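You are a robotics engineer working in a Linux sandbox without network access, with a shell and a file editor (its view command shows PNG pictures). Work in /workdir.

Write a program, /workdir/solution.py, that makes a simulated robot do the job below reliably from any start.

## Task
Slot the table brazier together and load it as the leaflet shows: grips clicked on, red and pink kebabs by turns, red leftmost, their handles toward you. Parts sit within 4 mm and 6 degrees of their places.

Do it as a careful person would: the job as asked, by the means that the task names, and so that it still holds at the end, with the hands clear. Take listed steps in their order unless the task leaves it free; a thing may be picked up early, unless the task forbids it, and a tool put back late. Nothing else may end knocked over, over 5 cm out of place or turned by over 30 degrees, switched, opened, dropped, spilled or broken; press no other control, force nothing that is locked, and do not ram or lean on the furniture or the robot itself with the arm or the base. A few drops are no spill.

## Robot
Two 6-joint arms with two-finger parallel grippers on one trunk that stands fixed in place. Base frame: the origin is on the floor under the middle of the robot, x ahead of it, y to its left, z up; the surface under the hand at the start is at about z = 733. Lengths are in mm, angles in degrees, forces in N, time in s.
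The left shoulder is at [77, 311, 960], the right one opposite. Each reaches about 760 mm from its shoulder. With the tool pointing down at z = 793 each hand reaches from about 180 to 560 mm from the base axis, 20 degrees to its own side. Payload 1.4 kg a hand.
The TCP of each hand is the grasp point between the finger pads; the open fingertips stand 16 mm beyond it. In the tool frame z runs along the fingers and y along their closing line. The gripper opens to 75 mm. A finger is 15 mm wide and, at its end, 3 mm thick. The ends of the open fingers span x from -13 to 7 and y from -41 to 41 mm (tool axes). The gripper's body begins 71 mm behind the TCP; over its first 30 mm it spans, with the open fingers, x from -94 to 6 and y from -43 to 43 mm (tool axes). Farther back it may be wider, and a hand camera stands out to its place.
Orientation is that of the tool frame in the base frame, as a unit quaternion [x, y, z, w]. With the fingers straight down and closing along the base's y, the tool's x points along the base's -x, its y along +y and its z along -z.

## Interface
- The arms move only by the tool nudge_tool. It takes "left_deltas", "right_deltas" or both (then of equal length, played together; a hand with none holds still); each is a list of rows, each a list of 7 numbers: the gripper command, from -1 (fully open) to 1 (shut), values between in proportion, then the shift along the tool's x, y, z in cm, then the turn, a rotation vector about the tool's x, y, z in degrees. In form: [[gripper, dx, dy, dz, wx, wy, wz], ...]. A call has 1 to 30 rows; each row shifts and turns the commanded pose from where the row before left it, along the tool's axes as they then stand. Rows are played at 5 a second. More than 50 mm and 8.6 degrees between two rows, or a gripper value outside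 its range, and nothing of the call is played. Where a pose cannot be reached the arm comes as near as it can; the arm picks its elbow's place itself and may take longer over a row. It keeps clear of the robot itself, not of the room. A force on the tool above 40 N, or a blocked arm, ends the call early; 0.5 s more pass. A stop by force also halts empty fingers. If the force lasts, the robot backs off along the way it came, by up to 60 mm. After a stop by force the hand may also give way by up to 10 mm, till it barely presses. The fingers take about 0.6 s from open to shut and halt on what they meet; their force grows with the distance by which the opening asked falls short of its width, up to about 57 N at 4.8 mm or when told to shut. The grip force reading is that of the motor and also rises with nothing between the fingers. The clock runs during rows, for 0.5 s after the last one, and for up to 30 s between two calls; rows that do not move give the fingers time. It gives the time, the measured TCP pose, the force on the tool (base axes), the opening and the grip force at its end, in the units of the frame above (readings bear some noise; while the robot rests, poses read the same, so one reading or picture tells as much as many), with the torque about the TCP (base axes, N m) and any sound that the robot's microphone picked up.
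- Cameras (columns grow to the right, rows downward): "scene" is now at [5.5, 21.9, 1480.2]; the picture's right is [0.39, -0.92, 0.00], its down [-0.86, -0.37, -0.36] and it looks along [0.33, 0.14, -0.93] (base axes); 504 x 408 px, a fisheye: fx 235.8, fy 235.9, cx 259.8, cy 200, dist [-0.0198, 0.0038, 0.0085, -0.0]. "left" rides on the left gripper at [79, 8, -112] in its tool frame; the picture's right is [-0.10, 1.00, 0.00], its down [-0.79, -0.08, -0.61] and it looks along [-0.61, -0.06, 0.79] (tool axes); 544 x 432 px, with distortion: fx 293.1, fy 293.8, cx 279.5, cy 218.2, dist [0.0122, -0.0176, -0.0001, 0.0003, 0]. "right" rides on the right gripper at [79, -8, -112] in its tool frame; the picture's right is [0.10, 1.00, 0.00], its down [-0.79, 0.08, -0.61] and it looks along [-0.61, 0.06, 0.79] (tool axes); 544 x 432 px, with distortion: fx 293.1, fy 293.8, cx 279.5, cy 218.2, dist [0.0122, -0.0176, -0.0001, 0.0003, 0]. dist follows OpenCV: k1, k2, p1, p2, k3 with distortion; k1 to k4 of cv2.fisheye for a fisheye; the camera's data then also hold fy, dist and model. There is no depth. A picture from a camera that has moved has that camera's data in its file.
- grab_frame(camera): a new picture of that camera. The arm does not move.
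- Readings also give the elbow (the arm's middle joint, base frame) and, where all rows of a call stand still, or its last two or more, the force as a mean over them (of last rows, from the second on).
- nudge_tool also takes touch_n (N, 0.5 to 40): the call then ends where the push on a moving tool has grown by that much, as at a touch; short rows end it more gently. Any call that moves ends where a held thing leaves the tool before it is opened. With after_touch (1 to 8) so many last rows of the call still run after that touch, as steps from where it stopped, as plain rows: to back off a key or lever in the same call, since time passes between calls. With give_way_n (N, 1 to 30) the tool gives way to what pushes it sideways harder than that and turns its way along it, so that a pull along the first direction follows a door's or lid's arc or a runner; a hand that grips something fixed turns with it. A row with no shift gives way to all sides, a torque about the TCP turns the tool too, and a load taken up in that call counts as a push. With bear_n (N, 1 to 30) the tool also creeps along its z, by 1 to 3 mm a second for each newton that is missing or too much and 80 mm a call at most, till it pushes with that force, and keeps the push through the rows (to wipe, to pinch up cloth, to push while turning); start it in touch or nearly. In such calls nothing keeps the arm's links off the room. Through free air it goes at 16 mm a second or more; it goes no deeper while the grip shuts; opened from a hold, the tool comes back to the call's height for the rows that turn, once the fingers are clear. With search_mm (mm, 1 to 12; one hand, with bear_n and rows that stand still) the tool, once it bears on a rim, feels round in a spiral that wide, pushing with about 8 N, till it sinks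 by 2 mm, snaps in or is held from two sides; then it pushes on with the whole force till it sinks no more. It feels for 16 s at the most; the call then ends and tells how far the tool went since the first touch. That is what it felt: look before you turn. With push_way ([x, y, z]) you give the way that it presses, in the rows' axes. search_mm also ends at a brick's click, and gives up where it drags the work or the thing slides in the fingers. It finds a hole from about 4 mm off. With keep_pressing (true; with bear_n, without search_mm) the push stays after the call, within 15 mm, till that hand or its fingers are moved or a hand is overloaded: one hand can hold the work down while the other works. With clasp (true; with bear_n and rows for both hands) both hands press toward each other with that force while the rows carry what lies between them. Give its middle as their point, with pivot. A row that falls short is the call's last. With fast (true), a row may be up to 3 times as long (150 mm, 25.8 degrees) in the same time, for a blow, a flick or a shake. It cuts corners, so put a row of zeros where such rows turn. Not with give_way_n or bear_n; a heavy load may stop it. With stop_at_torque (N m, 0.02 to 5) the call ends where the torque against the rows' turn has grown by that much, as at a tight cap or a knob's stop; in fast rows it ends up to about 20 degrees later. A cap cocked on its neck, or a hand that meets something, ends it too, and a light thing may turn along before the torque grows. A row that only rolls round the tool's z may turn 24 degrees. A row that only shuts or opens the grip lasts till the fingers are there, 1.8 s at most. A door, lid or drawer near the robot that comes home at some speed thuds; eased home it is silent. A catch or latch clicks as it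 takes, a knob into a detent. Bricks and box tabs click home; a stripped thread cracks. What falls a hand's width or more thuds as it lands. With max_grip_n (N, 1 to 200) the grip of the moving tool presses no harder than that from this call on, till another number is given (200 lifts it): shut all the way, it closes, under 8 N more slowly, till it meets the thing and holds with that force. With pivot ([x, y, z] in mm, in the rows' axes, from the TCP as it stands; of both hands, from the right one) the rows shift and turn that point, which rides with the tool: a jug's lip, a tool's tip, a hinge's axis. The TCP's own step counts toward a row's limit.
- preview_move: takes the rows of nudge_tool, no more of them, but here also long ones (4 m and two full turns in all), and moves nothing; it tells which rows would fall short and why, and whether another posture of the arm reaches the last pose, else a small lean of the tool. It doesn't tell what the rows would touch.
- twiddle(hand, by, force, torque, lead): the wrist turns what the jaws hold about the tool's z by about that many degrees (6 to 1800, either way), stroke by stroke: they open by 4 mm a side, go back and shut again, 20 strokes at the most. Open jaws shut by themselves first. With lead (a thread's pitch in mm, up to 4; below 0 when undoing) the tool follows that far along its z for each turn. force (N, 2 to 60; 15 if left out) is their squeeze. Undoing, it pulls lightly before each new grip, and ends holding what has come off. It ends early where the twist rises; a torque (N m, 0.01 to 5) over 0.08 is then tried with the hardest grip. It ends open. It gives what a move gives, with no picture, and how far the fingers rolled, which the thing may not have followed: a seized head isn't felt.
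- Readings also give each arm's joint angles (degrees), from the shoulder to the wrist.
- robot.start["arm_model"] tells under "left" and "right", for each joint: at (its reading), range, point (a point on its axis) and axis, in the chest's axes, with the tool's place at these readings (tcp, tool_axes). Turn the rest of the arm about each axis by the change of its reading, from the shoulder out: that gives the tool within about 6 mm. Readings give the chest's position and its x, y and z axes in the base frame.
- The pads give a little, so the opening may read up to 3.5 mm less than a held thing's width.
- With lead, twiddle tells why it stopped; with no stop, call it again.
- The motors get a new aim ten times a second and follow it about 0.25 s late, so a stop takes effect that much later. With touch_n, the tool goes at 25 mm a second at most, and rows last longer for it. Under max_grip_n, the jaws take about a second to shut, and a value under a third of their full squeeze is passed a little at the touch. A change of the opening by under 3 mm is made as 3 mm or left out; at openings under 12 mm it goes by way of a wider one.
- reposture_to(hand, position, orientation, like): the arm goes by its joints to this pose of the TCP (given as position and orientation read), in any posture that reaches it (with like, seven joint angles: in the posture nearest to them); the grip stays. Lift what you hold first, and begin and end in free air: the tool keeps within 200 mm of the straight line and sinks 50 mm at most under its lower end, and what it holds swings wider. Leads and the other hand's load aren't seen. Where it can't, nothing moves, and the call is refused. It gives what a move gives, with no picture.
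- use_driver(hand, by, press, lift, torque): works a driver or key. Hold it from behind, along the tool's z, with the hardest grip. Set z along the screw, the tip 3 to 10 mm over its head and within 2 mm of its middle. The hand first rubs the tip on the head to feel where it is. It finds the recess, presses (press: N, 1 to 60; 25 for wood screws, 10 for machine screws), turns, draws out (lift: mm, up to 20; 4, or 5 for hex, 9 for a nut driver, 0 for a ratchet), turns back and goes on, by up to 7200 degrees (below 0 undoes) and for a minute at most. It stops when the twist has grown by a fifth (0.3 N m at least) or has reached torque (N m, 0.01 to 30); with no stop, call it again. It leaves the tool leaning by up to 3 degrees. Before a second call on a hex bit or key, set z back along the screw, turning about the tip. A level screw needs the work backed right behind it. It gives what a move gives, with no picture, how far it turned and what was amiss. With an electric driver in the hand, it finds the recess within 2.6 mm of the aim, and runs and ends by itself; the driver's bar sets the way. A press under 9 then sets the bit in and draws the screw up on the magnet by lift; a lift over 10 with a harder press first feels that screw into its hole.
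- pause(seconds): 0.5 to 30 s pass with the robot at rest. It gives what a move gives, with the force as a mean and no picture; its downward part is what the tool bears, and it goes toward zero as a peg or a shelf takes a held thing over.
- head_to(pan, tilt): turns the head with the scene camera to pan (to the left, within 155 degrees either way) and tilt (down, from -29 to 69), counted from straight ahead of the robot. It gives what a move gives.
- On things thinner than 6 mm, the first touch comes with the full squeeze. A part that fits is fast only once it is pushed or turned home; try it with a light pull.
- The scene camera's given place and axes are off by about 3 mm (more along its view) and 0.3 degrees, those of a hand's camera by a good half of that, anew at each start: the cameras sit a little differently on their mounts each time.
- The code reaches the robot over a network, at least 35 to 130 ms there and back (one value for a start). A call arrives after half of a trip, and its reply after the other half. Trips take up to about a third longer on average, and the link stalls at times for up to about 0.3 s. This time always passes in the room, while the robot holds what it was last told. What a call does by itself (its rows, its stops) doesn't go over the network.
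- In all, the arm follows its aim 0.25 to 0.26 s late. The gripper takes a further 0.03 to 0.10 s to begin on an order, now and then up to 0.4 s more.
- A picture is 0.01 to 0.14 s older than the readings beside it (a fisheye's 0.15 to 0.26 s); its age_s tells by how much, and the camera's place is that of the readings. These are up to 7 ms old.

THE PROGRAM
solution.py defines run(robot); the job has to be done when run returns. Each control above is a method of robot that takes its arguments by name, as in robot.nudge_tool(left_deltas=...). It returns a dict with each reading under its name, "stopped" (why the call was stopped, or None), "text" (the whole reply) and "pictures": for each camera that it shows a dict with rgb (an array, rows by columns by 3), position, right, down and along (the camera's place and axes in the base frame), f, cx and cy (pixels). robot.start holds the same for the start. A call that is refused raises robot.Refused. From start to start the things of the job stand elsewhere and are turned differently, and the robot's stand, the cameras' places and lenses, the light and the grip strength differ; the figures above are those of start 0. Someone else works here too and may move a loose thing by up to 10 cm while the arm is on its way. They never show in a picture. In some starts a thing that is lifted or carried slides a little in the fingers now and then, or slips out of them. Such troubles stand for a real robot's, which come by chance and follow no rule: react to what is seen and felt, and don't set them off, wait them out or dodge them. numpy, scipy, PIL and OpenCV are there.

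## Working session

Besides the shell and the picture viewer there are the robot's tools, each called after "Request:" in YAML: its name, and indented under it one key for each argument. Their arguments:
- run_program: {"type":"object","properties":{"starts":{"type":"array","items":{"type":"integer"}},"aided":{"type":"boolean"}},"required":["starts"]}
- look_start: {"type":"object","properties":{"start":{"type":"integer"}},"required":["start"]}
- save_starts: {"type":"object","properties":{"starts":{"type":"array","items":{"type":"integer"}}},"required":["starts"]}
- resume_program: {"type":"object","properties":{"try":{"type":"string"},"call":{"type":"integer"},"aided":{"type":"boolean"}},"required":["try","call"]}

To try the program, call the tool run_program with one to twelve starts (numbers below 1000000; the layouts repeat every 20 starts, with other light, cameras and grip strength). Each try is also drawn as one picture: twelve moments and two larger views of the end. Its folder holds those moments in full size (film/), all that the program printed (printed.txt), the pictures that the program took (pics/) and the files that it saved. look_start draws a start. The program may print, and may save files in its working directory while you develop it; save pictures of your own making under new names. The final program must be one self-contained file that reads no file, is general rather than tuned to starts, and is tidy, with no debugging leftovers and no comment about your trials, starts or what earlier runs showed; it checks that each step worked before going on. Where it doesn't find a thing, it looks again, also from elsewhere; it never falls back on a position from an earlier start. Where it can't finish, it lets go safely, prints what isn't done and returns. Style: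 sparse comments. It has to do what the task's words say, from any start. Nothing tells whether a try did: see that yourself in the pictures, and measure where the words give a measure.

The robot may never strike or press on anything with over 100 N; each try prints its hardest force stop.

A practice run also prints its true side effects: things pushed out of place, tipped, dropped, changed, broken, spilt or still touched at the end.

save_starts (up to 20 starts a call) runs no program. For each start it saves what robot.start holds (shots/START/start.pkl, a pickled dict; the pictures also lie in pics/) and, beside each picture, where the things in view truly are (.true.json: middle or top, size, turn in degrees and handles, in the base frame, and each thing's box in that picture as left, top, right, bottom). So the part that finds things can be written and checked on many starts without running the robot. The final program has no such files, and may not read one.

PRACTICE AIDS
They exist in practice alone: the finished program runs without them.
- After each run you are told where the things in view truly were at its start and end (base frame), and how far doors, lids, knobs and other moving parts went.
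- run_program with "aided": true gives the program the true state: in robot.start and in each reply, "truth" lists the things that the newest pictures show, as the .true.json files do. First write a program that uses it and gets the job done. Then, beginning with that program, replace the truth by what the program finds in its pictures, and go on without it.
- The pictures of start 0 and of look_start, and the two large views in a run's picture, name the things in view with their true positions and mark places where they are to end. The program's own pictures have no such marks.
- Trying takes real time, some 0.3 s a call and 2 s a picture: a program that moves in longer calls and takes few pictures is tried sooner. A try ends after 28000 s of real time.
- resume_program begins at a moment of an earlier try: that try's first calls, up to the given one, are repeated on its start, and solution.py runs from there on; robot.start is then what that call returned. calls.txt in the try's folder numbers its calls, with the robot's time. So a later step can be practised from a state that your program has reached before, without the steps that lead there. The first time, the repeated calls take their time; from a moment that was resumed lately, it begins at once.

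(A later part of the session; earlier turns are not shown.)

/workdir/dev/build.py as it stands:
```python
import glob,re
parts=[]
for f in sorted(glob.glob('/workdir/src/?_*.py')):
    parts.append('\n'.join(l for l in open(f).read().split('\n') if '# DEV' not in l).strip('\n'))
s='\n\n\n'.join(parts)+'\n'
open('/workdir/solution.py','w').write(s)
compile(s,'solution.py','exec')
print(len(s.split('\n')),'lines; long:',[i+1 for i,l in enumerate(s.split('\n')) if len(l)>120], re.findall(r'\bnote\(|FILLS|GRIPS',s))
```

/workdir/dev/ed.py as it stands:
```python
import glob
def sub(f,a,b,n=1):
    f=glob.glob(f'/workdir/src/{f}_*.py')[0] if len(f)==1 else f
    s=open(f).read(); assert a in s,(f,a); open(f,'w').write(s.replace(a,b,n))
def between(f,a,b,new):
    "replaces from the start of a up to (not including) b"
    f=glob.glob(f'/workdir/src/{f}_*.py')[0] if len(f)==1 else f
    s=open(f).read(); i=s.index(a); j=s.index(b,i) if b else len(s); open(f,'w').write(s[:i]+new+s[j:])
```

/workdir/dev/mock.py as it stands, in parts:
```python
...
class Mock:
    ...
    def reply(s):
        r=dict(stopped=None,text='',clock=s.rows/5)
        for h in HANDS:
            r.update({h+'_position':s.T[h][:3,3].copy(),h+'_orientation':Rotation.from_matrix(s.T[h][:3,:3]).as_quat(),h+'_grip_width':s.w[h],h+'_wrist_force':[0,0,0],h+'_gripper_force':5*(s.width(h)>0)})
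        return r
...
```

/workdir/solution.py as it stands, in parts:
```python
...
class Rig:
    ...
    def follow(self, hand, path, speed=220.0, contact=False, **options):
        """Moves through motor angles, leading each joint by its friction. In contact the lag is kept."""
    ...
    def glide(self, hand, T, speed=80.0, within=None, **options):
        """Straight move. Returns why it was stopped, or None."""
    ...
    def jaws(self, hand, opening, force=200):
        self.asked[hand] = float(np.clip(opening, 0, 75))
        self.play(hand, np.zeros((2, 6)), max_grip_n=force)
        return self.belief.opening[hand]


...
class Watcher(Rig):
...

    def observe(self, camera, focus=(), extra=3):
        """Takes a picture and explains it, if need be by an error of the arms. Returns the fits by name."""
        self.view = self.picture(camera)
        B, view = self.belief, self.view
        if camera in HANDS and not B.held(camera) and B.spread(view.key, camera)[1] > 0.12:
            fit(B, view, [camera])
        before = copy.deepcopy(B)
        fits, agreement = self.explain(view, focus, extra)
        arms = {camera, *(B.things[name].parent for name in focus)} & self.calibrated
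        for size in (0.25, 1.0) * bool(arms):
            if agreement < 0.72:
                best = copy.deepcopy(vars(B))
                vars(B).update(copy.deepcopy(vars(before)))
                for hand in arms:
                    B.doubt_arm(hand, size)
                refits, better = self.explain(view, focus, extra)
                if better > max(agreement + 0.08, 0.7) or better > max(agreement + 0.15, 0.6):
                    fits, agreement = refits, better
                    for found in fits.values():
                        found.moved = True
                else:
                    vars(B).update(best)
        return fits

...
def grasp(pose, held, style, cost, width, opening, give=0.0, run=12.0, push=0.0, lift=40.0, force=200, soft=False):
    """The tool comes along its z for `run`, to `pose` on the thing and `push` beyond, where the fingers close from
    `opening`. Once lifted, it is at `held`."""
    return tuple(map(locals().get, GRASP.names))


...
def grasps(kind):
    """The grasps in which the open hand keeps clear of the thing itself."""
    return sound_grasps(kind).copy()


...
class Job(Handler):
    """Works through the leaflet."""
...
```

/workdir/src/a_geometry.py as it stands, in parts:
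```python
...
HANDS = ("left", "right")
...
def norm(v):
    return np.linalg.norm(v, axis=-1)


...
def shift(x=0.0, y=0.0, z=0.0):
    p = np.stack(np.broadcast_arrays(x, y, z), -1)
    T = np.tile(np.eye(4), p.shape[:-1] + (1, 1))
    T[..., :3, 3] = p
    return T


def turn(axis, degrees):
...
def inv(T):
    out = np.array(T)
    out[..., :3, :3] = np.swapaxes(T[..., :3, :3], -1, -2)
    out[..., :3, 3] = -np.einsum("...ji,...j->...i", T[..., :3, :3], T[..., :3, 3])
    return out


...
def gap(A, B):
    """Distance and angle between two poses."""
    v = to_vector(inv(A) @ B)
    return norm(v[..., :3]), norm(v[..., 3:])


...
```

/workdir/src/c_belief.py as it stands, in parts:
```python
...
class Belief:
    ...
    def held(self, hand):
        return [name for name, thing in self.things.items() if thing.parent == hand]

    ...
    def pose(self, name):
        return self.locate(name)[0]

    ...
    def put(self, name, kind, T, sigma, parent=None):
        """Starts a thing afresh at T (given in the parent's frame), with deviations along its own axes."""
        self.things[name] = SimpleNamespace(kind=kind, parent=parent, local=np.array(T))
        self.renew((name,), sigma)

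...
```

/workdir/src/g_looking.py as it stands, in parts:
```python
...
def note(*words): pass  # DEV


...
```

View /tmp/slips.png

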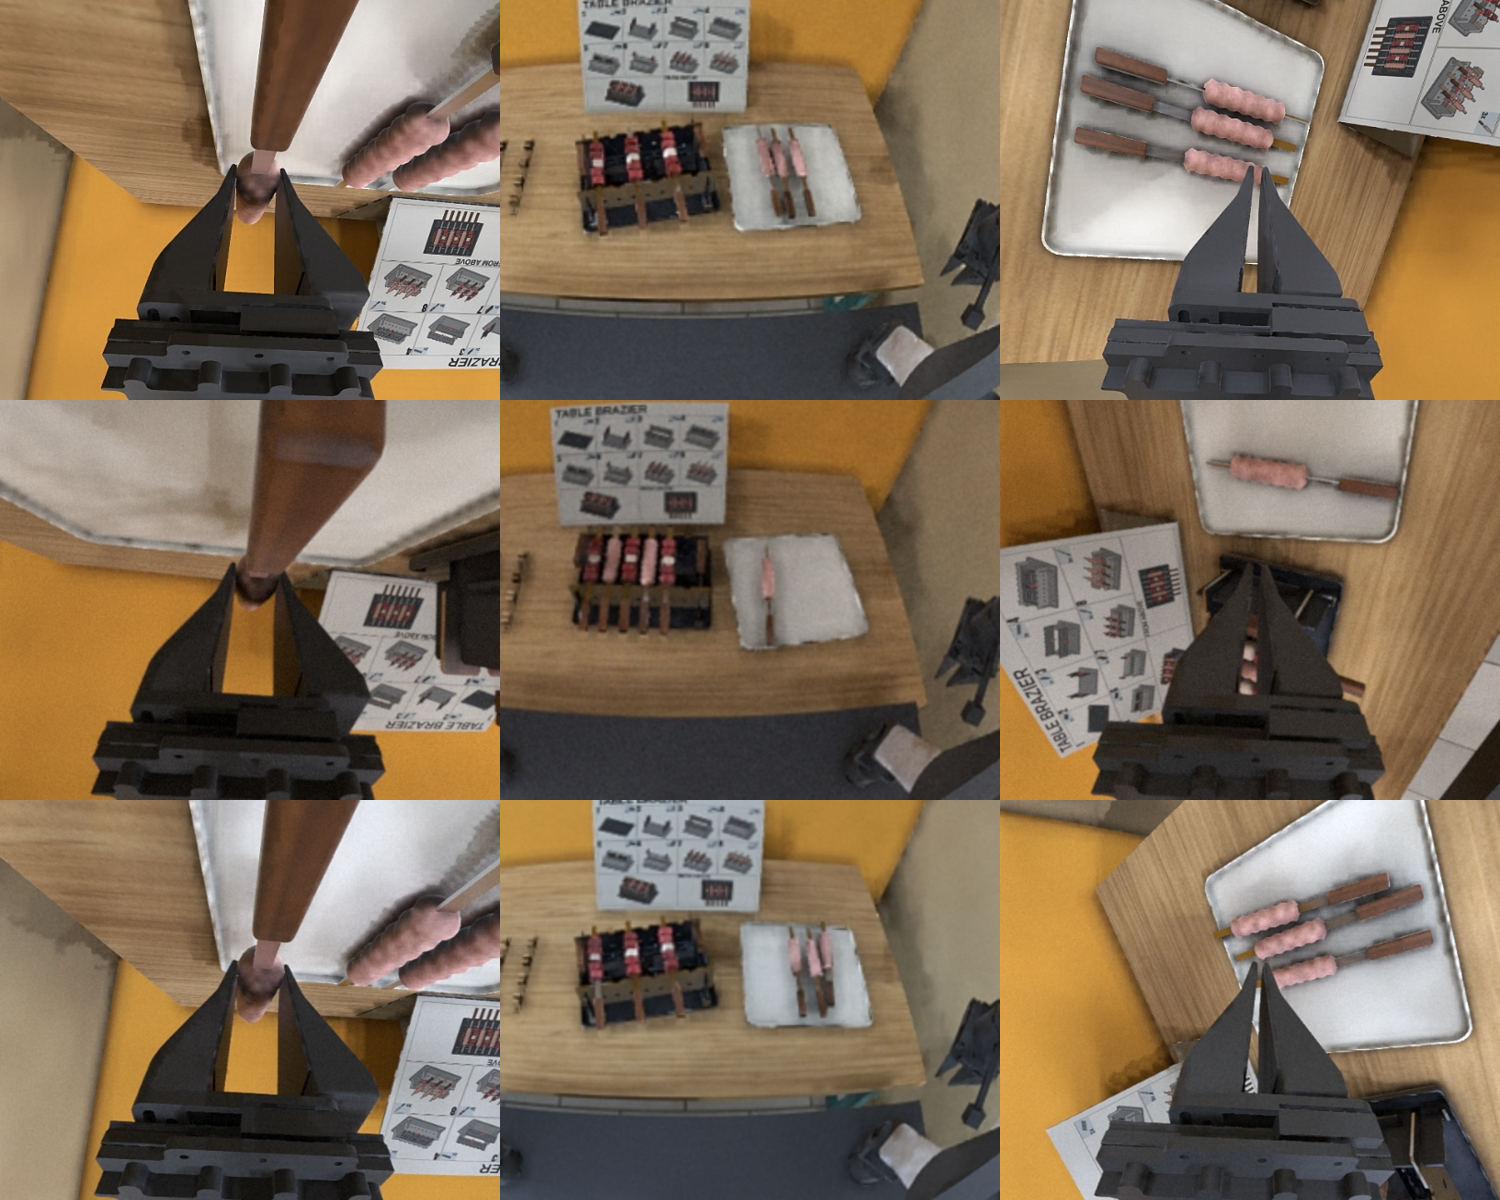

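```bash
cd /workdir/dev; python3 - <<'EOF'
from ed import *
sub('i','''    def observe(self, camera, focus=(), extra=3):
        """A hand that holds a skewer''','''    def follow(self, hand, path, *args, **options):
        """The robot may take a soft grip for an empty one and stop; while the thing is still felt, the move goes on."""
        soft = any(self.grasp[holder].soft for holder in HANDS if self.belief.held(holder))
        for _ in range(20):
            legs = np.linspace([self.aim[hand], *path[:-1]], path, 30)
            stopped = super().follow(hand, path, *args, **options)
            if not (soft and stopped and "left the tool" in stopped):
                break
            note("still held", self.belief.opening[hand], self.reply[hand + "_gripper_force"])  # DEV
            path = path[norm(legs - self.aim[hand]).min(0).argmin():]
        return stopped

    def observe(self, camera, focus=(), extra=3):
        """A hand that holds a skewer''')
EOF
cd ..; grep -n "self.follow(\|self.grasp\[.*\] *=\|\.attach(" src/*.py; grep -n "^def norm" -A3 src/a_geometry.py; grep -n "def put" -A12 src/c_belief.py
python3 dev/build.py; cp solution.py bak/solution_ctx26b.py
cat >> solution.py <<'EOF'


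def run(robot):
    job = Job(robot)
    B = job.belief
    g = [g for g in grasps("pink_kebab") if g.soft][0]
    job.asked["left"] = B.opening["left"]
    job.jaws("right", B.opening["right"] - 0.15, g.force)
    T = shift(530, -301, 751) @ turn("z", -10)
    B.put("pink_kebab3", "pink_kebab", inv(B.pose("right")) @ T, [1] * 6, "right")
    job.grasp["right"] = g
    nudge, count = robot.nudge_tool, [0]
    class Spy:
        Refused = robot.Refused
        def __getattr__(self, k): return getattr(robot, k)
        def nudge_tool(self, **kw):
            r = nudge(**kw)
            count[0] += bool(r["stopped"])
            return r
    job.robot = Spy()
    A = B.pose("right")
    for k, d in enumerate([(0, 0, 50), (0, 0, 150)] + [(-30, 300, 170), (-30, 300, 140), (0, 0, 150), (0, 0, 40), (0, 0, 150)] * 5):
        goal = shift(*d) @ A
        s = job.glide("right", goal, 50 if k == 0 else 150)
        print(k, s, count[0], np.round(gap(B.pose("right"), goal), 1), B.opening["right"], job.reply["right_gripper_force"])
EOF
```

```text
src/e_search.py:321:        belief.attach(name, None)
src/f_motion.py:247:            if self.follow(hand, [self.belief.solve(hand, T)[0]], 60):
src/f_motion.py:257:        if self.follow(hand, path, 150 if self.belief.held(hand) else 220):
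src/f_motion.py:289:        stopped = self.follow(hand, path, speed, **options)
src/i_handling.py:103:        B.attach(name, hand)
src/i_handling.py:104:        self.grasp[hand] = g
src/i_handling.py:115:        self.belief.attach(name, parent)
src/i_handling.py:216:        self.follow(taker, [B.joints[taker]], contact=True)
src/i_handling.py:235:        return self.follow(hand, [self.aim[hand]], contact=True)
25:def norm(v):
26-    return np.linalg.norm(v, axis=-1)
27-
28-
142:    def put(self, name, kind, T, sigma, parent=None):
143-        """Starts a thing afresh at T (given in the parent's frame), with deviations along its own axes."""
144-        self.things[name] = SimpleNamespace(kind=kind, parent=parent, local=np.array(T))
145-        self.renew((name,), sigma)
146-
147-    def attach(self, name, parent):
148-        (T, G), (F, H), b = self.locate(name), self.locate(parent), self.blocks[name,]
149-        A = np.eye(len(self.x))
150-        A[b] = adjoint(inv(T)) @ (G - H)
151-        self.P = A @ self.P @ A.T
152-        self.x[b] = 0
153-        self.things[name].parent, self.things[name].local = parent, inv(F) @ T
154-
2986 lines; long: [] []
```

Request:
resume_program:
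  try: "104_start360"
  call: 492

```text
start 360: the program crashed; ended at 923 s after 38 calls; force stops 0; side effects: none; picture: runs/106_start360/film.png
truly, at the start (base frame, mm): brazier base middle [517.0, 103.0, 747.0], turned -98.0 degrees; brazier end plate middle [729.0, 313.0, 762.0], turned 85.0 degrees; notched side plate middle [440.0, 430.0, 776.0], turned -90.0 degrees; brazier end plate middle [605.0, 430.0, 801.0], turned -90.0 degrees; notched side plate middle [495.0, 430.0, 776.0], turned -90.0 degrees; coal grate middle [313.0, 433.0, 749.0], turned 81.0 degrees; charcoal briquette middle [309.0, 244.0, 749.0], turned 134.0 degrees; charcoal briquette middle [319.0, -65.0, 749.0], turned 107.0 degrees; lamb cube kebab middle [556.0, -162.0, 751.0], turned -100.0 degrees; minced kebab middle [539.0, -254.0, 751.0], turned -100.0 degrees; lamb cube kebab middle [547.0, -208.0, 751.0], turned -100.0 degrees; minced kebab middle [513.0, -393.0, 751.0], turned -100.0 degrees; lamb cube kebab middle [522.0, -347.0, 751.0], turned -100.0 degrees; minced kebab middle [530.0, -301.0, 751.0], turned -100.0 degrees; wooden carrying grip middle [314.0, -158.0, 739.0], turned 44.0 degrees; wooden carrying grip middle [311.0, -246.0, 739.0], turned 115.0 degrees
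truly, at the end (base frame, mm): brazier base middle [492.0, 80.0, 747.0], turned -88.0 degrees; brazier end plate middle [496.0, -42.0, 803.0], turned 2.0 degrees; notched side plate middle [428.0, 79.0, 808.0], turned 92.0 degrees; brazier end plate middle [489.0, 202.0, 803.0], turned -178.0 degrees; notched side plate middle [558.0, 83.0, 808.0], turned 92.0 degrees; coal grate middle [493.0, 80.0, 791.0], turned 92.0 degrees; charcoal briquette middle [494.0, 11.0, 795.0], turned 92.0 degrees; charcoal briquette middle [490.0, 149.0, 795.0], turned 92.0 degrees; lamb cube kebab middle [455.0, 175.0, 839.0], turned -88.0 degrees; minced kebab middle [457.0, 136.0, 839.0], turned -88.0 degrees; lamb cube kebab middle [457.0, 99.0, 839.0], turned -88.0 degrees; minced kebab middle [513.0, -394.0, 751.0], turned -100.0 degrees; lamb cube kebab middle [458.0, 23.0, 839.0], turned -88.0 degrees; minced kebab middle [525.0, -84.0, 748.0], turned -88.0 degrees; wooden carrying grip middle [489.0, 202.0, 863.0], turned -179.0 degrees; wooden carrying grip middle [496.0, -42.0, 863.0], turned 2.0 degrees
0 None 1 [3.1 0.6] 24.2 3.0
1 None 1 [2.3 0.2] 24.2 2.5
2 None 1 [1.1 0.4] 24.2 2.9
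3 None 1 [2.1 0.3] 24.2 2.9
4 None 4 [3.3 0.9] 24.2 2.5
5 None 4 [3.6 0.6] 24.2 3.1
6 None 5 [3.1 0.4] 24.2 2.2
7 None 5 [2.4 0.3] 24.2 2.7
8 None 5 [3.1 0.3] 24.2 2.7
9 None 6 [3.2 0.5] 24.2 2.9
10 None 6 [1.6 0.6] 24.2 2.6
11 None 9 [3.2 0.4] 24.2 3.2
12 None 9 [2.4 0.5] 24.2 1.9
13 None 10 [3.6 0.6] 24.2 2.5
Traceback (most recent call last):
  File "solution.py", line 3009, in run
    s = job.glide("right", goal, 50 if k == 0 else 150)
  File "solution.py", line 1585, in glide
    stopped = self.follow(hand, path, speed, **options)
  File "solution.py", line 2132, in follow
    stopped = super().follow(hand, path, *args, **options)
  File "solution.py", line 1517, in follow
    stopped = self.play(hand, commands, **options)
  File "solution.py", line 2124, in play
    raise Setback(f"{name} has slipped out of the fingers")
<run_path>.Setback: pink_kebab3 has slipped out of the fingers
```

```bash
cd /workdir; cp solution.py dev/probe_follow.py; cp bak/solution_ctx26b.py solution.py
```

```text
(no output)
```

```bash
cd /workdir; python3 dev/build.py; cmp solution.py bak/solution_ctx26b.py && echo same; diff bak/solution_ctx26a.py solution.py
```

```text
2986 lines; long: [] []
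same
2126a2127,2137
>     def follow(self, hand, path, *args, **options):
>         """The robot may take a soft grip for an empty one and stop; while the thing is still felt, the move goes on."""
>         soft = any(self.grasp[holder].soft for holder in HANDS if self.belief.held(holder))
>         for _ in range(20):
>             legs = np.linspace([self.aim[hand], *path[:-1]], path, 30)
>             stopped = super().follow(hand, path, *args, **options)
>             if not (soft and stopped and "left the tool" in stopped):
>                 break
>             path = path[norm(legs - self.aim[hand]).min(0).argmin():]
>         return stopped
> 
```

Request:
run_program:
  starts: [380,381,382,383,384,385,386,387,388,389,390,391]

```text
start 380: the program ran to its end; ended at 984 s after 593 calls; force stops 0; side effects: none; picture: runs/107_start380/film.png
truly, at the start (base frame, mm): brazier base middle [517.0, 102.0, 747.0], turned -98.0 degrees; brazier end plate middle [729.0, 313.0, 762.0], turned 85.0 degrees; notched side plate middle [440.0, 430.0, 776.0], turned -90.0 degrees; brazier end plate middle [605.0, 430.0, 801.0], turned -90.0 degrees; notched side plate middle [495.0, 430.0, 776.0], turned -90.0 degrees; coal grate middle [313.0, 433.0, 749.0], turned 81.0 degrees; charcoal briquette middle [309.0, 244.0, 749.0], turned 134.0 degrees; charcoal briquette middle [319.0, -65.0, 749.0], turned 107.0 degrees; lamb cube kebab middle [556.0, -162.0, 751.0], turned -100.0 degrees; minced kebab middle [539.0, -255.0, 751.0], turned -100.0 degrees; lamb cube kebab middle [547.0, -208.0, 751.0], turned -100.0 degrees; minced kebab middle [513.0, -393.0, 751.0], turned -100.0 degrees; lamb cube kebab middle [522.0, -347.0, 751.0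], turned -100.0 degrees; minced kebab middle [530.0, -301.0, 751.0], turned -100.0 degrees; wooden carrying grip middle [314.0, -158.0, 739.0], turned 44.0 degrees; wooden carrying grip middle [310.0, -246.0, 739.0], turned 115.0 degrees
truly, at the end (base frame, mm): brazier base middle [490.0, 69.0, 747.0], turned -89.0 degrees; brazier end plate middle [491.0, -53.0, 803.0], turned 1.0 degrees; notched side plate middle [425.0, 68.0, 808.0], turned 91.0 degrees; brazier end plate middle [488.0, 191.0, 803.0], turned -179.0 degrees; notched side plate middle [555.0, 70.0, 808.0], turned 91.0 degrees; coal grate middle [490.0, 70.0, 791.0], turned 91.0 degrees; charcoal briquette middle [488.0, 0.0, 795.0], turned 90.0 degrees; charcoal briquette middle [490.0, 137.0, 795.0], turned 91.0 degrees; lamb cube kebab middle [455.0, 164.0, 839.0], turned -89.0 degrees; minced kebab middle [456.0, 126.0, 839.0], turned -89.0 degrees; lamb cube kebab middle [455.0, 87.0, 839.0], turned -89.0 degrees; minced kebab middle [454.0, 50.0, 839.0], turned -89.0 degrees; lamb cube kebab middle [455.0, 12.0, 839.0], turned -89.0 degrees; minced kebab middle [456.0, -26.0, 839.0], turned -89.0 degrees; wooden carrying grip middle [488.0, 191.0, 863.0], turned 1.0 degrees; wooden carrying grip middle [491.0, -52.0, 863.0], turned -179.0 degrees
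setback: lost sight of base
the brazier is assembled and loaded

start 381: the program ran to its end; ended at 1142 s after 667 calls; force stops 0; side effects: none; picture: runs/107_start381/film.png
truly, at the start (base frame, mm): brazier base middle [561.0, -34.0, 747.0], turned 95.0 degrees; brazier end plate middle [550.0, 280.0, 801.0], turned -90.0 degrees; notched side plate middle [440.0, 280.0, 776.0], turned -90.0 degrees; brazier end plate middle [642.0, 371.0, 745.0], turned -62.0 degrees; notched side plate middle [495.0, 280.0, 776.0], turned -90.0 degrees; coal grate middle [350.0, 221.0, 749.0], turned -89.0 degrees; charcoal briquette middle [336.0, -72.0, 749.0], turned 138.0 degrees; charcoal briquette middle [283.0, -157.0, 749.0], turned -166.0 degrees; lamb cube kebab middle [503.0, -303.0, 751.0], turned -83.0 degrees; minced kebab middle [515.0, -397.0, 751.0], turned -83.0 degrees; lamb cube kebab middle [509.0, -350.0, 751.0], turned -83.0 degrees; minced kebab middle [532.0, -537.0, 751.0], turned -83.0 degrees; lamb cube kebab middle [526.0, -490.0, 751.0], turned -83.0 degrees; minced kebab middle [520.0, -443.0, 751.0], turned -83.0 degrees; wooden carrying grip middle [376.0, -173.0, 739.0], turned -2.0 degrees; wooden carrying grip middle [323.0, -462.0, 746.0], turned -102.0 degrees
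truly, at the end (base frame, mm): brazier base middle [466.0, -62.0, 747.0], turned 90.0 degrees; brazier end plate middle [465.0, 60.0, 803.0], turned -180.0 degrees; notched side plate middle [401.0, -63.0, 808.0], turned -90.0 degrees; brazier end plate middle [467.0, -184.0, 803.0], turned 0.0 degrees; notched side plate middle [531.0, -62.0, 808.0], turned -90.0 degrees; coal grate middle [464.0, -62.0, 791.0], turned -90.0 degrees; charcoal briquette middle [469.0, 6.0, 795.0], turned -90.0 degrees; charcoal briquette middle [465.0, -130.0, 795.0], turned -89.0 degrees; lamb cube kebab middle [432.0, 33.0, 839.0], turned -90.0 degrees; minced kebab middle [430.0, -6.0, 839.0], turned -90.0 degrees; lamb cube kebab middle [432.0, -43.0, 839.0], turned -90.0 degrees; minced kebab middle [433.0, -157.0, 839.0], turned -90.0 degrees; lamb cube kebab middle [432.0, -120.0, 839.0], turned -90.0 degrees; minced kebab middle [432.0, -81.0, 839.0], turned -90.0 degrees; wooden carrying grip middle [467.0, -184.0, 863.0], turned -180.0 degrees; wooden carrying grip middle [465.0, 60.0, 863.0], turned 0.0 degrees
setback: grate has slipped out of the fingers
setback: no way there
the brazier is assembled and loaded

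start 382: the program ran to its end; ended at 829 s after 473 calls; force stops 0; side effects: none; picture: runs/107_start382/film.png
truly, at the start (base frame, mm): brazier base middle [454.0, 22.0, 747.0], turned -91.0 degrees; brazier end plate middle [500.0, 330.0, 801.0], turned -90.0 degrees; notched side plate middle [390.0, 330.0, 776.0], turned -90.0 degrees; brazier end plate middle [630.0, 291.0, 750.0], turned 16.0 degrees; notched side plate middle [445.0, 330.0, 776.0], turned -90.0 degrees; coal grate middle [290.0, 341.0, 749.0], turned 95.0 degrees; charcoal briquette middle [255.0, -1.0, 749.0], turned -130.0 degrees; charcoal briquette middle [251.0, -118.0, 749.0], turned 87.0 degrees; lamb cube kebab middle [434.0, -199.0, 751.0], turned -84.0 degrees; minced kebab middle [444.0, -293.0, 751.0], turned -84.0 degrees; lamb cube kebab middle [439.0, -246.0, 751.0], turned -84.0 degrees; minced kebab middle [458.0, -433.0, 751.0], turned -84.0 degrees; lamb cube kebab middle [453.0, -386.0, 751.0], turned -84.0 degrees; minced kebab middle [449.0, -340.0, 751.0], turned -84.0 degrees; wooden carrying grip middle [236.0, -213.0, 739.0], turned -39.0 degrees; wooden carrying grip middle [243.0, -406.0, 746.0], turned -109.0 degrees
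truly, at the end (base frame, mm): brazier base middle [454.0, 22.0, 747.0], turned -91.0 degrees; brazier end plate middle [455.0, 144.0, 803.0], turned 179.0 degrees; notched side plate middle [389.0, 23.0, 808.0], turned 89.0 degrees; brazier end plate middle [452.0, -100.0, 803.0], turned -1.0 degrees; notched side plate middle [519.0, 21.0, 808.0], turned 90.0 degrees; coal grate middle [454.0, 22.0, 791.0], turned 89.0 degrees; charcoal briquette middle [452.0, -47.0, 795.0], turned -91.0 degrees; charcoal briquette middle [453.0, 89.0, 795.0], turned 89.0 degrees; lamb cube kebab middle [419.0, 41.0, 839.0], turned -91.0 degrees; minced kebab middle [419.0, -73.0, 839.0], turned -90.0 degrees; lamb cube kebab middle [419.0, -35.0, 839.0], turned -91.0 degrees; minced kebab middle [421.0, 79.0, 839.0], turned -90.0 degrees; lamb cube kebab middle [420.0, 117.0, 839.0], turned -91.0 degrees; minced kebab middle [420.0, 3.0, 839.0], turned -91.0 degrees; wooden carrying grip middle [455.0, 144.0, 863.0], turned 179.0 degrees; wooden carrying grip middle [452.0, -100.0, 863.0], turned -1.0 degrees
the brazier is assembled and loaded

start 383: the program ran to its end; ended at 417 s after 169 calls; force stops 0; side effects: none; picture: runs/107_start383/film.png
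truly, at the start (base frame, mm): brazier base middle [513.0, 92.0, 747.0], turned -85.0 degrees; brazier end plate middle [550.0, 430.0, 801.0], turned -90.0 degrees; notched side plate middle [440.0, 430.0, 776.0], turned -90.0 degrees; brazier end plate middle [753.0, 436.0, 744.0], turned 102.0 degrees; notched side plate middle [495.0, 430.0, 776.0], turned -90.0 degrees; coal grate middle [336.0, 510.0, 749.0], turned -81.0 degrees; charcoal briquette middle [292.0, 153.0, 749.0], turned -103.0 degrees; charcoal briquette middle [337.0, -21.0, 749.0], turned 74.0 degrees; lamb cube kebab middle [525.0, -166.0, 751.0], turned -92.0 degrees; minced kebab middle [522.0, -260.0, 751.0], turned -92.0 degrees; lamb cube kebab middle [524.0, -213.0, 751.0], turned -92.0 degrees; minced kebab middle [518.0, -401.0, 751.0], turned -92.0 degrees; lamb cube kebab middle [519.0, -354.0, 751.0], turned -92.0 degrees; minced kebab middle [521.0, -307.0, 751.0], turned -92.0 degrees; wooden carrying grip middle [293.0, -122.0, 739.0], turned -77.0 degrees; wooden carrying grip middle [299.0, -209.0, 739.0], turned 103.0 degrees
truly, at the end (base frame, mm): brazier base middle [492.0, 72.0, 747.0], turned -79.0 degrees; brazier end plate middle [467.0, 191.0, 804.0], turned -169.0 degrees; notched side plate middle [440.0, 430.0, 776.0], turned -90.0 degrees; brazier end plate middle [768.0, 454.0, 744.0], turned 99.0 degrees; notched side plate middle [495.0, 430.0, 776.0], turned -90.0 degrees; coal grate middle [336.0, 510.0, 749.0], turned -81.0 degrees; charcoal briquette middle [292.0, 153.0, 749.0], turned -103.0 degrees; charcoal briquette middle [337.0, -21.0, 749.0], turned 74.0 degrees; lamb cube kebab middle [525.0, -166.0, 751.0], turned -92.0 degrees; minced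 kebab middle [522.0, -260.0, 751.0], turned -92.0 degrees; lamb cube kebab middle [524.0, -213.0, 751.0], turned -92.0 degrees; minced kebab middle [518.0, -401.0, 751.0], turned -92.0 degrees; lamb cube kebab middle [519.0, -354.0, 751.0], turned -92.0 degrees; minced kebab middle [521.0, -307.0, 751.0], turned -92.0 degrees; wooden carrying grip middle [293.0, -122.0, 739.0], turned -77.0 degrees; wooden carrying grip middle [299.0, -209.0, 739.0], turned 103.0 degrees
setback: end_plate1 has slipped out of the fingers
setback: the move was stopped
setback: no way to take a end_plate to its place
setback: no way to take a end_plate to its place
setback: no way to take a end_plate to its place
setback: no way to take a end_plate to its place
setback: no way to take a end_plate to its place
setback: no way to take a end_plate to its place
not done: grate, side_plate1, side_plate2, red_kebab1, red_kebab2, red_kebab3, pink_kebab1, pink_kebab2, pink_kebab3, briquette1, briquette2, grip1, grip2, end_plate1

start 384: the program ran to its end; ended at 994 s after 569 calls; force stops 0; side effects: none; picture: runs/107_start384/film.png
truly, at the start (base frame, mm): brazier base middle [465.0, 123.0, 747.0], turned -91.0 degrees; brazier end plate middle [500.0, 430.0, 801.0], turned -90.0 degrees; notched side plate middle [390.0, 430.0, 776.0], turned -90.0 degrees; brazier end plate middle [630.0, 481.0, 746.0], turned -94.0 degrees; notched side plate middle [445.0, 430.0, 776.0], turned -90.0 degrees; coal grate middle [283.0, 442.0, 749.0], turned 91.0 degrees; charcoal briquette middle [315.0, 184.0, 749.0], turned 100.0 degrees; charcoal briquette middle [272.0, 39.0, 749.0], turned 71.0 degrees; lamb cube kebab middle [463.0, -146.0, 751.0], turned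 -103.0 degrees; minced kebab middle [441.0, -237.0, 751.0], turned -103.0 degrees; lamb cube kebab middle [452.0, -192.0, 751.0], turned -103.0 degrees; minced kebab middle [409.0, -375.0, 751.0], turned -103.0 degrees; lamb cube kebab middle [420.0, -329.0, 751.0], turned -103.0 degrees; minced kebab middle [430.0, -283.0, 751.0], turned -103.0 degrees; wooden carrying grip middle [223.0, -168.0, 739.0], turned 86.0 degrees; wooden carrying grip middle [216.0, -277.0, 739.0], turned 103.0 degrees
truly, at the end (base frame, mm): brazier base middle [480.0, 88.0, 747.0], turned -84.0 degrees; brazier end plate middle [468.0, 210.0, 803.0], turned -174.0 degrees; notched side plate middle [415.0, 82.0, 808.0], turned 96.0 degrees; brazier end plate middle [491.0, -33.0, 803.0], turned 6.0 degrees; notched side plate middle [545.0, 94.0, 808.0], turned -84.0 degrees; coal grate middle [481.0, 88.0, 791.0], turned 96.0 degrees; charcoal briquette middle [487.0, 21.0, 795.0], turned 96.0 degrees; charcoal briquette middle [475.0, 155.0, 795.0], turned 96.0 degrees; lamb cube kebab middle [438.0, 179.0, 839.0], turned -84.0 degrees; minced kebab middle [448.0, 66.0, 839.0], turned -85.0 degrees; lamb cube kebab middle [444.0, 104.0, 839.0], turned -85.0 degrees; minced kebab middle [441.0, 142.0, 839.0], turned -84.0 degrees; lamb cube kebab middle [451.0, 28.0, 839.0], turned -85.0 degrees; minced kebab middle [456.0, -9.0, 839.0], turned -84.0 degrees; wooden carrying grip middle [468.0, 209.0, 863.0], turned -175.0 degrees; wooden carrying grip middle [491.0, -33.0, 863.0], turned 5.0 degrees
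setback: lost sight of grip2
the brazier is assembled and loaded

start 385: the program ran to its end; ended at 969 s after 575 calls; force stops 0; side effects: none; picture: runs/107_start385/film.png
truly, at the start (base frame, mm): brazier base middle [483.0, -2.0, 747.0], turned -91.0 degrees; brazier end plate middle [550.0, 330.0, 801.0], turned -90.0 degrees; notched side plate middle [440.0, 330.0, 776.0], turned -90.0 degrees; brazier end plate middle [671.0, 305.0, 745.0], turned -112.0 degrees; notched side plate middle [495.0, 330.0, 776.0], turned -90.0 degrees; coal grate middle [337.0, 457.0, 749.0], turned 88.0 degrees; charcoal briquette middle [307.0, 209.0, 749.0], turned -43.0 degrees; charcoal briquette middle [294.0, -56.0, 749.0], turned -149.0 degrees; lamb cube kebab middle [477.0, -258.0, 751.0], turned -81.0 degrees; minced kebab middle [492.0, -351.0, 751.0], turned -81.0 degrees; lamb cube kebab middle [484.0, -305.0, 751.0], turned -81.0 degrees; minced kebab middle [514.0, -490.0, 751.0], turned -81.0 degrees; lamb cube kebab middle [507.0, -444.0, 751.0], turned -81.0 degrees; minced kebab middle [499.0, -398.0, 751.0], turned -81.0 degrees; wooden carrying grip middle [276.0, -195.0, 739.0], turned -100.0 degrees; wooden carrying grip middle [298.0, -383.0, 739.0], turned -98.0 degrees
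truly, at the end (base frame, mm): brazier base middle [462.0, 1.0, 747.0], turned -78.0 degrees; brazier end plate middle [436.0, 120.0, 803.0], turned -168.0 degrees; notched side plate middle [399.0, -13.0, 808.0], turned 102.0 degrees; brazier end plate middle [488.0, -118.0, 803.0], turned 12.0 degrees; notched side plate middle [526.0, 15.0, 808.0], turned 102.0 degrees; coal grate middle [459.0, 0.0, 791.0], turned 102.0 degrees; charcoal briquette middle [445.0, 67.0, 795.0], turned -78.0 degrees; charcoal briquette middle [476.0, -68.0, 795.0], turned -77.0 degrees; lamb cube kebab middle [422.0, 11.0, 839.0], turned -78.0 degrees; minced kebab middle [413.0, 48.0, 839.0], turned -78.0 degrees; lamb cube kebab middle [408.0, 86.0, 839.0], turned -78.0 degrees; minced kebab middle [448.0, -99.0, 839.0], turned -78.0 degrees; lamb cube kebab middle [441.0, -63.0, 839.0], turned -78.0 degrees; minced kebab middle [431.0, -26.0, 839.0], turned -78.0 degrees; wooden carrying grip middle [488.0, -118.0, 863.0], turned 12.0 degrees; wooden carrying grip middle [436.0, 120.0, 863.0], turned -168.0 degrees
the brazier is assembled and loaded

start 386: the program ran to its end; ended at 1140 s after 664 calls; force stops 0; side effects: none; picture: runs/107_start386/film.png
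truly, at the start (base frame, mm): brazier base middle [488.0, 82.0, 747.0], turned -91.0 degrees; brazier end plate middle [500.0, 430.0, 801.0], turned -90.0 degrees; notched side plate middle [390.0, 430.0, 776.0], turned -90.0 degrees; brazier end plate middle [601.0, 370.0, 750.0], turned 76.0 degrees; notched side plate middle [445.0, 430.0, 776.0], turned -90.0 degrees; coal grate middle [287.0, 454.0, 749.0], turned -91.0 degrees; charcoal briquette middle [279.0, 224.0, 749.0], turned -100.0 degrees; charcoal briquette middle [249.0, 109.0, 749.0], turned -126.0 degrees; lamb cube kebab middle [448.0, -150.0, 751.0], turned -91.0 degrees; minced kebab middle [447.0, -244.0, 751.0], turned -91.0 degrees; lamb cube kebab middle [448.0, -197.0, 751.0], turned -91.0 degrees; minced kebab middle [445.0, -385.0, 751.0], turned -91.0 degrees; lamb cube kebab middle [445.0, -338.0, 751.0], turned -91.0 degrees; minced kebab middle [446.0, -291.0, 751.0], turned -91.0 degrees; wooden carrying grip middle [291.0, -44.0, 739.0], turned -136.0 degrees; wooden carrying grip middle [217.0, -283.0, 739.0], turned -33.0 degrees
truly, at the end (base frame, mm): brazier base middle [474.0, 75.0, 747.0], turned -86.0 degrees; brazier end plate middle [465.0, 197.0, 803.0], turned 4.0 degrees; notched side plate middle [539.0, 80.0, 808.0], turned -86.0 degrees; brazier end plate middle [482.0, -46.0, 803.0], turned 4.0 degrees; notched side plate middle [408.0, 71.0, 808.0], turned 94.0 degrees; coal grate middle [473.0, 74.0, 791.0], turned -86.0 degrees; charcoal briquette middle [478.0, 7.0, 795.0], turned -86.0 degrees; charcoal briquette middle [468.0, 144.0, 795.0], turned 94.0 degrees; lamb cube kebab middle [432.0, 168.0, 839.0], turned -86.0 degrees; minced kebab middle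 [446.0, -22.0, 839.0], turned -86.0 degrees; lamb cube kebab middle [443.0, 16.0, 839.0], turned -86.0 degrees; minced kebab middle [436.0, 129.0, 839.0], turned -86.0 degrees; lamb cube kebab middle [437.0, 91.0, 839.0], turned -86.0 degrees; minced kebab middle [440.0, 53.0, 839.0], turned -86.0 degrees; wooden carrying grip middle [465.0, 197.0, 863.0], turned -176.0 degrees; wooden carrying grip middle [482.0, -46.0, 863.0], turned -176.0 degrees
setback: end_plate2 has slipped out of the fingers
setback: lost sight of end_plate1
setback: lost sight of end_plate1
setback: side_plate1 has slipped out of the fingers
setback: lost sight of briquette1
setback: red_kebab1 has slipped out of the fingers
the brazier is assembled and loaded

start 387: the program ran to its end; ended at 1098 s after 621 calls; force stops 0; side effects: none; picture: runs/107_start387/film.png
truly, at the start (base frame, mm): brazier base middle [487.0, 194.0, 747.0], turned -178.0 degrees; brazier end plate middle [500.0, 480.0, 801.0], turned -90.0 degrees; notched side plate middle [390.0, 480.0, 776.0], turned -90.0 degrees; brazier end plate middle [555.0, 480.0, 801.0], turned -90.0 degrees; notched side plate middle [445.0, 480.0, 776.0], turned -90.0 degrees; coal grate middle [267.0, 498.0, 749.0], turned -84.0 degrees; charcoal briquette middle [242.0, 286.0, 749.0], turned 60.0 degrees; charcoal briquette middle [286.0, 174.0, 749.0], turned -96.0 degrees; lamb cube kebab middle [429.0, -104.0, 751.0], turned -73.0 degrees; minced kebab middle [456.0, -194.0, 751.0], turned -73.0 degrees; lamb cube kebab middle [443.0, -149.0, 751.0], turned -73.0 degrees; minced kebab middle [496.0, -329.0, 751.0], turned -73.0 degrees; lamb cube kebab middle [483.0, -284.0, 751.0], turned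 -73.0 degrees; minced kebab middle [469.0, -239.0, 751.0], turned -73.0 degrees; wooden carrying grip middle [275.0, 77.0, 739.0], turned 93.0 degrees; wooden carrying grip middle [235.0, -214.0, 739.0], turned 100.0 degrees
truly, at the end (base frame, mm): brazier base middle [460.0, 127.0, 747.0], turned 103.0 degrees; brazier end plate middle [433.0, 246.0, 803.0], turned -167.0 degrees; notched side plate middle [396.0, 113.0, 808.0], turned 103.0 degrees; brazier end plate middle [486.0, 9.0, 804.0], turned -167.0 degrees; notched side plate middle [523.0, 142.0, 808.0], turned 103.0 degrees; coal grate middle [460.0, 128.0, 791.0], turned -77.0 degrees; charcoal briquette middle [474.0, 62.0, 795.0], turned -77.0 degrees; charcoal briquette middle [445.0, 193.0, 795.0], turned -77.0 degrees; lamb cube kebab middle [404.0, 213.0, 839.0], turned -77.0 degrees; minced kebab middle [447.0, 27.0, 839.0], turned -77.0 degrees; lamb cube kebab middle [422.0, 139.0, 839.0], turned -77.0 degrees; minced kebab middle [413.0, 176.0, 839.0], turned -77.0 degrees; lamb cube kebab middle [437.0, 65.0, 839.0], turned -77.0 degrees; minced kebab middle [429.0, 102.0, 839.0], turned -78.0 degrees; wooden carrying grip middle [433.0, 246.0, 863.0], turned -167.0 degrees; wooden carrying grip middle [486.0, 9.0, 863.0], turned 13.0 degrees
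the brazier is assembled and loaded

start 388: the program ran to its end; ended at 920 s after 546 calls; force stops 0; side effects: none; picture: runs/107_start388/film.png
truly, at the start (base frame, mm): brazier base middle [519.0, 0.0, 747.0], turned -78.0 degrees; brazier end plate middle [550.0, 330.0, 801.0], turned -90.0 degrees; notched side plate middle [440.0, 330.0, 776.0], turned -90.0 degrees; brazier end plate middle [668.0, 365.0, 745.0], turned -57.0 degrees; notched side plate middle [495.0, 330.0, 776.0], turned -90.0 degrees; coal grate middle [346.0, 384.0, 749.0], turned -87.0 degrees; charcoal briquette middle [328.0, 198.0, 749.0], turned 99.0 degrees; charcoal briquette middle [316.0, 22.0, 749.0], turned 86.0 degrees; lamb cube kebab middle [535.0, -266.0, 751.0], turned -100.0 degrees; minced kebab middle [519.0, -358.0, 751.0], turned -100.0 degrees; lamb cube kebab middle [527.0, -312.0, 751.0], turned -100.0 degrees; minced kebab middle [496.0, -497.0, 751.0], turned -100.0 degrees; lamb cube kebab middle [503.0, -451.0, 751.0], turned -100.0 degrees; minced kebab middle [511.0, -405.0, 751.0], turned -100.0 degrees; wooden carrying grip middle [304.0, -88.0, 739.0], turned -142.0 degrees; wooden carrying grip middle [278.0, -228.0, 739.0], turned 148.0 degrees
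truly, at the end (base frame, mm): brazier base middle [486.0, 8.0, 747.0], turned -79.0 degrees; brazier end plate middle [462.0, 128.0, 803.0], turned -169.0 degrees; notched side plate middle [422.0, -4.0, 808.0], turned 101.0 degrees; brazier end plate middle [509.0, -112.0, 803.0], turned 11.0 degrees; notched side plate middle [549.0, 21.0, 808.0], turned 101.0 degrees; coal grate middle [487.0, 8.0, 791.0], turned -79.0 degrees; charcoal briquette middle [499.0, -59.0, 795.0], turned 101.0 degrees; charcoal briquette middle [473.0, 76.0, 795.0], turned 102.0 degrees; lamb cube kebab middle [462.0, -54.0, 839.0], turned -79.0 degrees; minced kebab middle [455.0, -16.0, 839.0], turned -79.0 degrees; lamb cube kebab middle [433.0, 95.0, 839.0], turned -79.0 degrees; minced kebab middle [469.0, -91.0, 839.0], turned -79.0 degrees; lamb cube kebab middle [446.0, 19.0, 839.0], turned -79.0 degrees; minced kebab middle [441.0, 58.0, 839.0], turned -79.0 degrees; wooden carrying grip middle [462.0, 128.0, 863.0], turned -169.0 degrees; wooden carrying grip middle [509.0, -112.0, 863.0], turned -169.0 degrees
briquette1 does not sit right
the brazier is assembled and loaded

start 389: the program ran to its end; ended at 1229 s after 698 calls; force stops 0; side effects: none; picture: runs/107_start389/film.png
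truly, at the start (base frame, mm): brazier base middle [524.0, 94.0, 747.0], turned 172.0 degrees; brazier end plate middle [550.0, 380.0, 801.0], turned -90.0 degrees; notched side plate middle [440.0, 380.0, 776.0], turned -90.0 degrees; brazier end plate middle [701.0, 368.0, 744.0], turned -15.0 degrees; notched side plate middle [495.0, 380.0, 776.0], turned -90.0 degrees; coal grate middle [313.0, 384.0, 749.0], turned -87.0 degrees; charcoal briquette middle [302.0, 96.0, 749.0], turned -4.0 degrees; charcoal briquette middle [398.0, -73.0, 749.0], turned -175.0 degrees; lamb cube kebab middle [500.0, -198.0, 751.0], turned -88.0 degrees; minced kebab middle [503.0, -292.0, 751.0], turned -88.0 degrees; lamb cube kebab middle [501.0, -245.0, 751.0], turned -88.0 degrees; minced kebab middle [507.0, -433.0, 751.0], turned -88.0 degrees; lamb cube kebab middle [506.0, -386.0, 751.0], turned -88.0 degrees; minced kebab middle [504.0, -339.0, 751.0], turned -88.0 degrees; wooden carrying grip middle [293.0, -184.0, 739.0], turned 33.0 degrees; wooden carrying grip middle [311.0, -321.0, 739.0], turned 110.0 degrees
truly, at the end (base frame, mm): brazier base middle [493.0, 42.0, 747.0], turned -82.0 degrees; brazier end plate middle [478.0, 163.0, 803.0], turned -172.0 degrees; notched side plate middle [428.0, 33.0, 808.0], turned 97.0 degrees; brazier end plate middle [508.0, -79.0, 803.0], turned 8.0 degrees; notched side plate middle [558.0, 51.0, 808.0], turned 97.0 degrees; coal grate middle [494.0, 42.0, 791.0], turned -83.0 degrees; charcoal briquette middle [501.0, -26.0, 795.0], turned -83.0 degrees; charcoal briquette middle [483.0, 109.0, 795.0], turned -83.0 degrees; lamb cube kebab middle [448.0, 131.0, 839.0], turned -82.0 degrees; minced kebab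 middle [461.0, 19.0, 839.0], turned -82.0 degrees; lamb cube kebab middle [456.0, 56.0, 839.0], turned -82.0 degrees; minced kebab middle [452.0, 93.0, 839.0], turned -82.0 degrees; lamb cube kebab middle [466.0, -19.0, 839.0], turned -83.0 degrees; minced kebab middle [471.0, -58.0, 839.0], turned -82.0 degrees; wooden carrying grip middle [478.0, 163.0, 863.0], turned -173.0 degrees; wooden carrying grip middle [508.0, -79.0, 863.0], turned 7.0 degrees
setback: grip2 has slipped out of the fingers
the brazier is assembled and loaded

start 390: the program ran to its end; ended at 824 s after 473 calls; force stops 0; side effects: none; picture: runs/107_start390/film.png
truly, at the start (base frame, mm): brazier base middle [439.0, 113.0, 747.0], turned -93.0 degrees; brazier end plate middle [500.0, 430.0, 801.0], turned -90.0 degrees; notched side plate middle [390.0, 430.0, 776.0], turned -90.0 degrees; brazier end plate middle [652.0, 434.0, 795.0], turned 22.0 degrees; notched side plate middle [445.0, 430.0, 776.0], turned -90.0 degrees; coal grate middle [259.0, 447.0, 749.0], turned -89.0 degrees; charcoal briquette middle [264.0, 214.0, 749.0], turned -97.0 degrees; charcoal briquette middle [273.0, 75.0, 749.0], turned 124.0 degrees; lamb cube kebab middle [468.0, -134.0, 751.0], turned -96.0 degrees; minced kebab middle [459.0, -227.0, 751.0], turned -96.0 degrees; lamb cube kebab middle [463.0, -181.0, 751.0], turned -96.0 degrees; minced kebab middle [444.0, -368.0, 751.0], turned -96.0 degrees; lamb cube kebab middle [449.0, -321.0, 751.0], turned -96.0 degrees; minced kebab middle [454.0, -274.0, 751.0], turned -96.0 degrees; wooden carrying grip middle [269.0, -36.0, 739.0], turned -177.0 degrees; wooden carrying grip middle [249.0, -222.0, 739.0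], turned 25.0 degrees
truly, at the end (base frame, mm): brazier base middle [462.0, 94.0, 747.0], turned -87.0 degrees; brazier end plate middle [456.0, 216.0, 803.0], turned -177.0 degrees; notched side plate middle [397.0, 91.0, 808.0], turned 93.0 degrees; brazier end plate middle [467.0, -27.0, 803.0], turned 3.0 degrees; notched side plate middle [527.0, 98.0, 808.0], turned -87.0 degrees; coal grate middle [462.0, 95.0, 791.0], turned -87.0 degrees; charcoal briquette middle [464.0, 26.0, 795.0], turned -87.0 degrees; charcoal briquette middle [457.0, 162.0, 795.0], turned 93.0 degrees; lamb cube kebab middle [422.0, 188.0, 839.0], turned -87.0 degrees; minced kebab middle [426.0, 150.0, 839.0], turned -87.0 degrees; lamb cube kebab middle [427.0, 112.0, 839.0], turned -88.0 degrees; minced kebab middle [427.0, 73.0, 839.0], turned -87.0 degrees; lamb cube kebab middle [430.0, 36.0, 839.0], turned -87.0 degrees; minced kebab middle [431.0, -2.0, 839.0], turned -87.0 degrees; wooden carrying grip middle [456.0, 216.0, 863.0], turned -177.0 degrees; wooden carrying grip middle [467.0, -27.0, 863.0], turned 2.0 degrees
the brazier is assembled and loaded

start 391: the program ran to its end; ended at 939 s after 528 calls; force stops 0; side effects: none; picture: runs/107_start391/film.png
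truly, at the start (base frame, mm): brazier base middle [528.0, 110.0, 747.0], turned -85.0 degrees; brazier end plate middle [550.0, 430.0, 801.0], turned -90.0 degrees; notched side plate middle [440.0, 430.0, 776.0], turned -90.0 degrees; brazier end plate middle [721.0, 449.0, 744.0], turned -101.0 degrees; notched side plate middle [495.0, 430.0, 776.0], turned -90.0 degrees; coal grate middle [322.0, 449.0, 749.0], turned -92.0 degrees; charcoal briquette middle [309.0, 240.0, 749.0], turned 96.0 degrees; charcoal briquette middle [371.0, 222.0, 749.0], turned -87.0 degrees; lamb cube kebab middle [520.0, -137.0, 751.0], turned -87.0 degrees; minced kebab middle [526.0, -230.0, 751.0], turned -87.0 degrees; lamb cube kebab middle [523.0, -183.0, 751.0], turned -87.0 degrees; minced kebab middle [534.0, -371.0, 751.0], turned -87.0 degrees; lamb cube kebab middle [531.0, -324.0, 751.0], turned -87.0 degrees; minced kebab middle [528.0, -277.0, 751.0], turned -87.0 degrees; wooden carrying grip middle [340.0, -25.0, 739.0], turned -153.0 degrees; wooden carrying grip middle [323.0, -174.0, 746.0], turned -101.0 degrees
truly, at the end (base frame, mm): brazier base middle [498.0, 79.0, 747.0], turned -80.0 degrees; brazier end plate middle [477.0, 199.0, 803.0], turned 10.0 degrees; notched side plate middle [434.0, 68.0, 808.0], turned 100.0 degrees; brazier end plate middle [519.0, -41.0, 803.0], turned -170.0 degrees; notched side plate middle [562.0, 90.0, 808.0], turned 100.0 degrees; coal grate middle [499.0, 78.0, 791.0], turned -80.0 degrees; charcoal briquette middle [510.0, 12.0, 795.0], turned 100.0 degrees; charcoal briquette middle [487.0, 146.0, 795.0], turned -80.0 degrees; lamb cube kebab middle [459.0, 91.0, 839.0], turned -80.0 degrees; minced kebab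 middle [481.0, -20.0, 839.0], turned -80.0 degrees; lamb cube kebab middle [474.0, 17.0, 839.0], turned -80.0 degrees; minced kebab middle [455.0, 129.0, 839.0], turned -80.0 degrees; lamb cube kebab middle [448.0, 166.0, 839.0], turned -80.0 degrees; minced kebab middle [466.0, 54.0, 839.0], turned -80.0 degrees; wooden carrying grip middle [519.0, -41.0, 863.0], turned 10.0 degrees; wooden carrying grip middle [477.0, 199.0, 863.0], turned 10.0 degrees
the brazier is assembled and loaded
```

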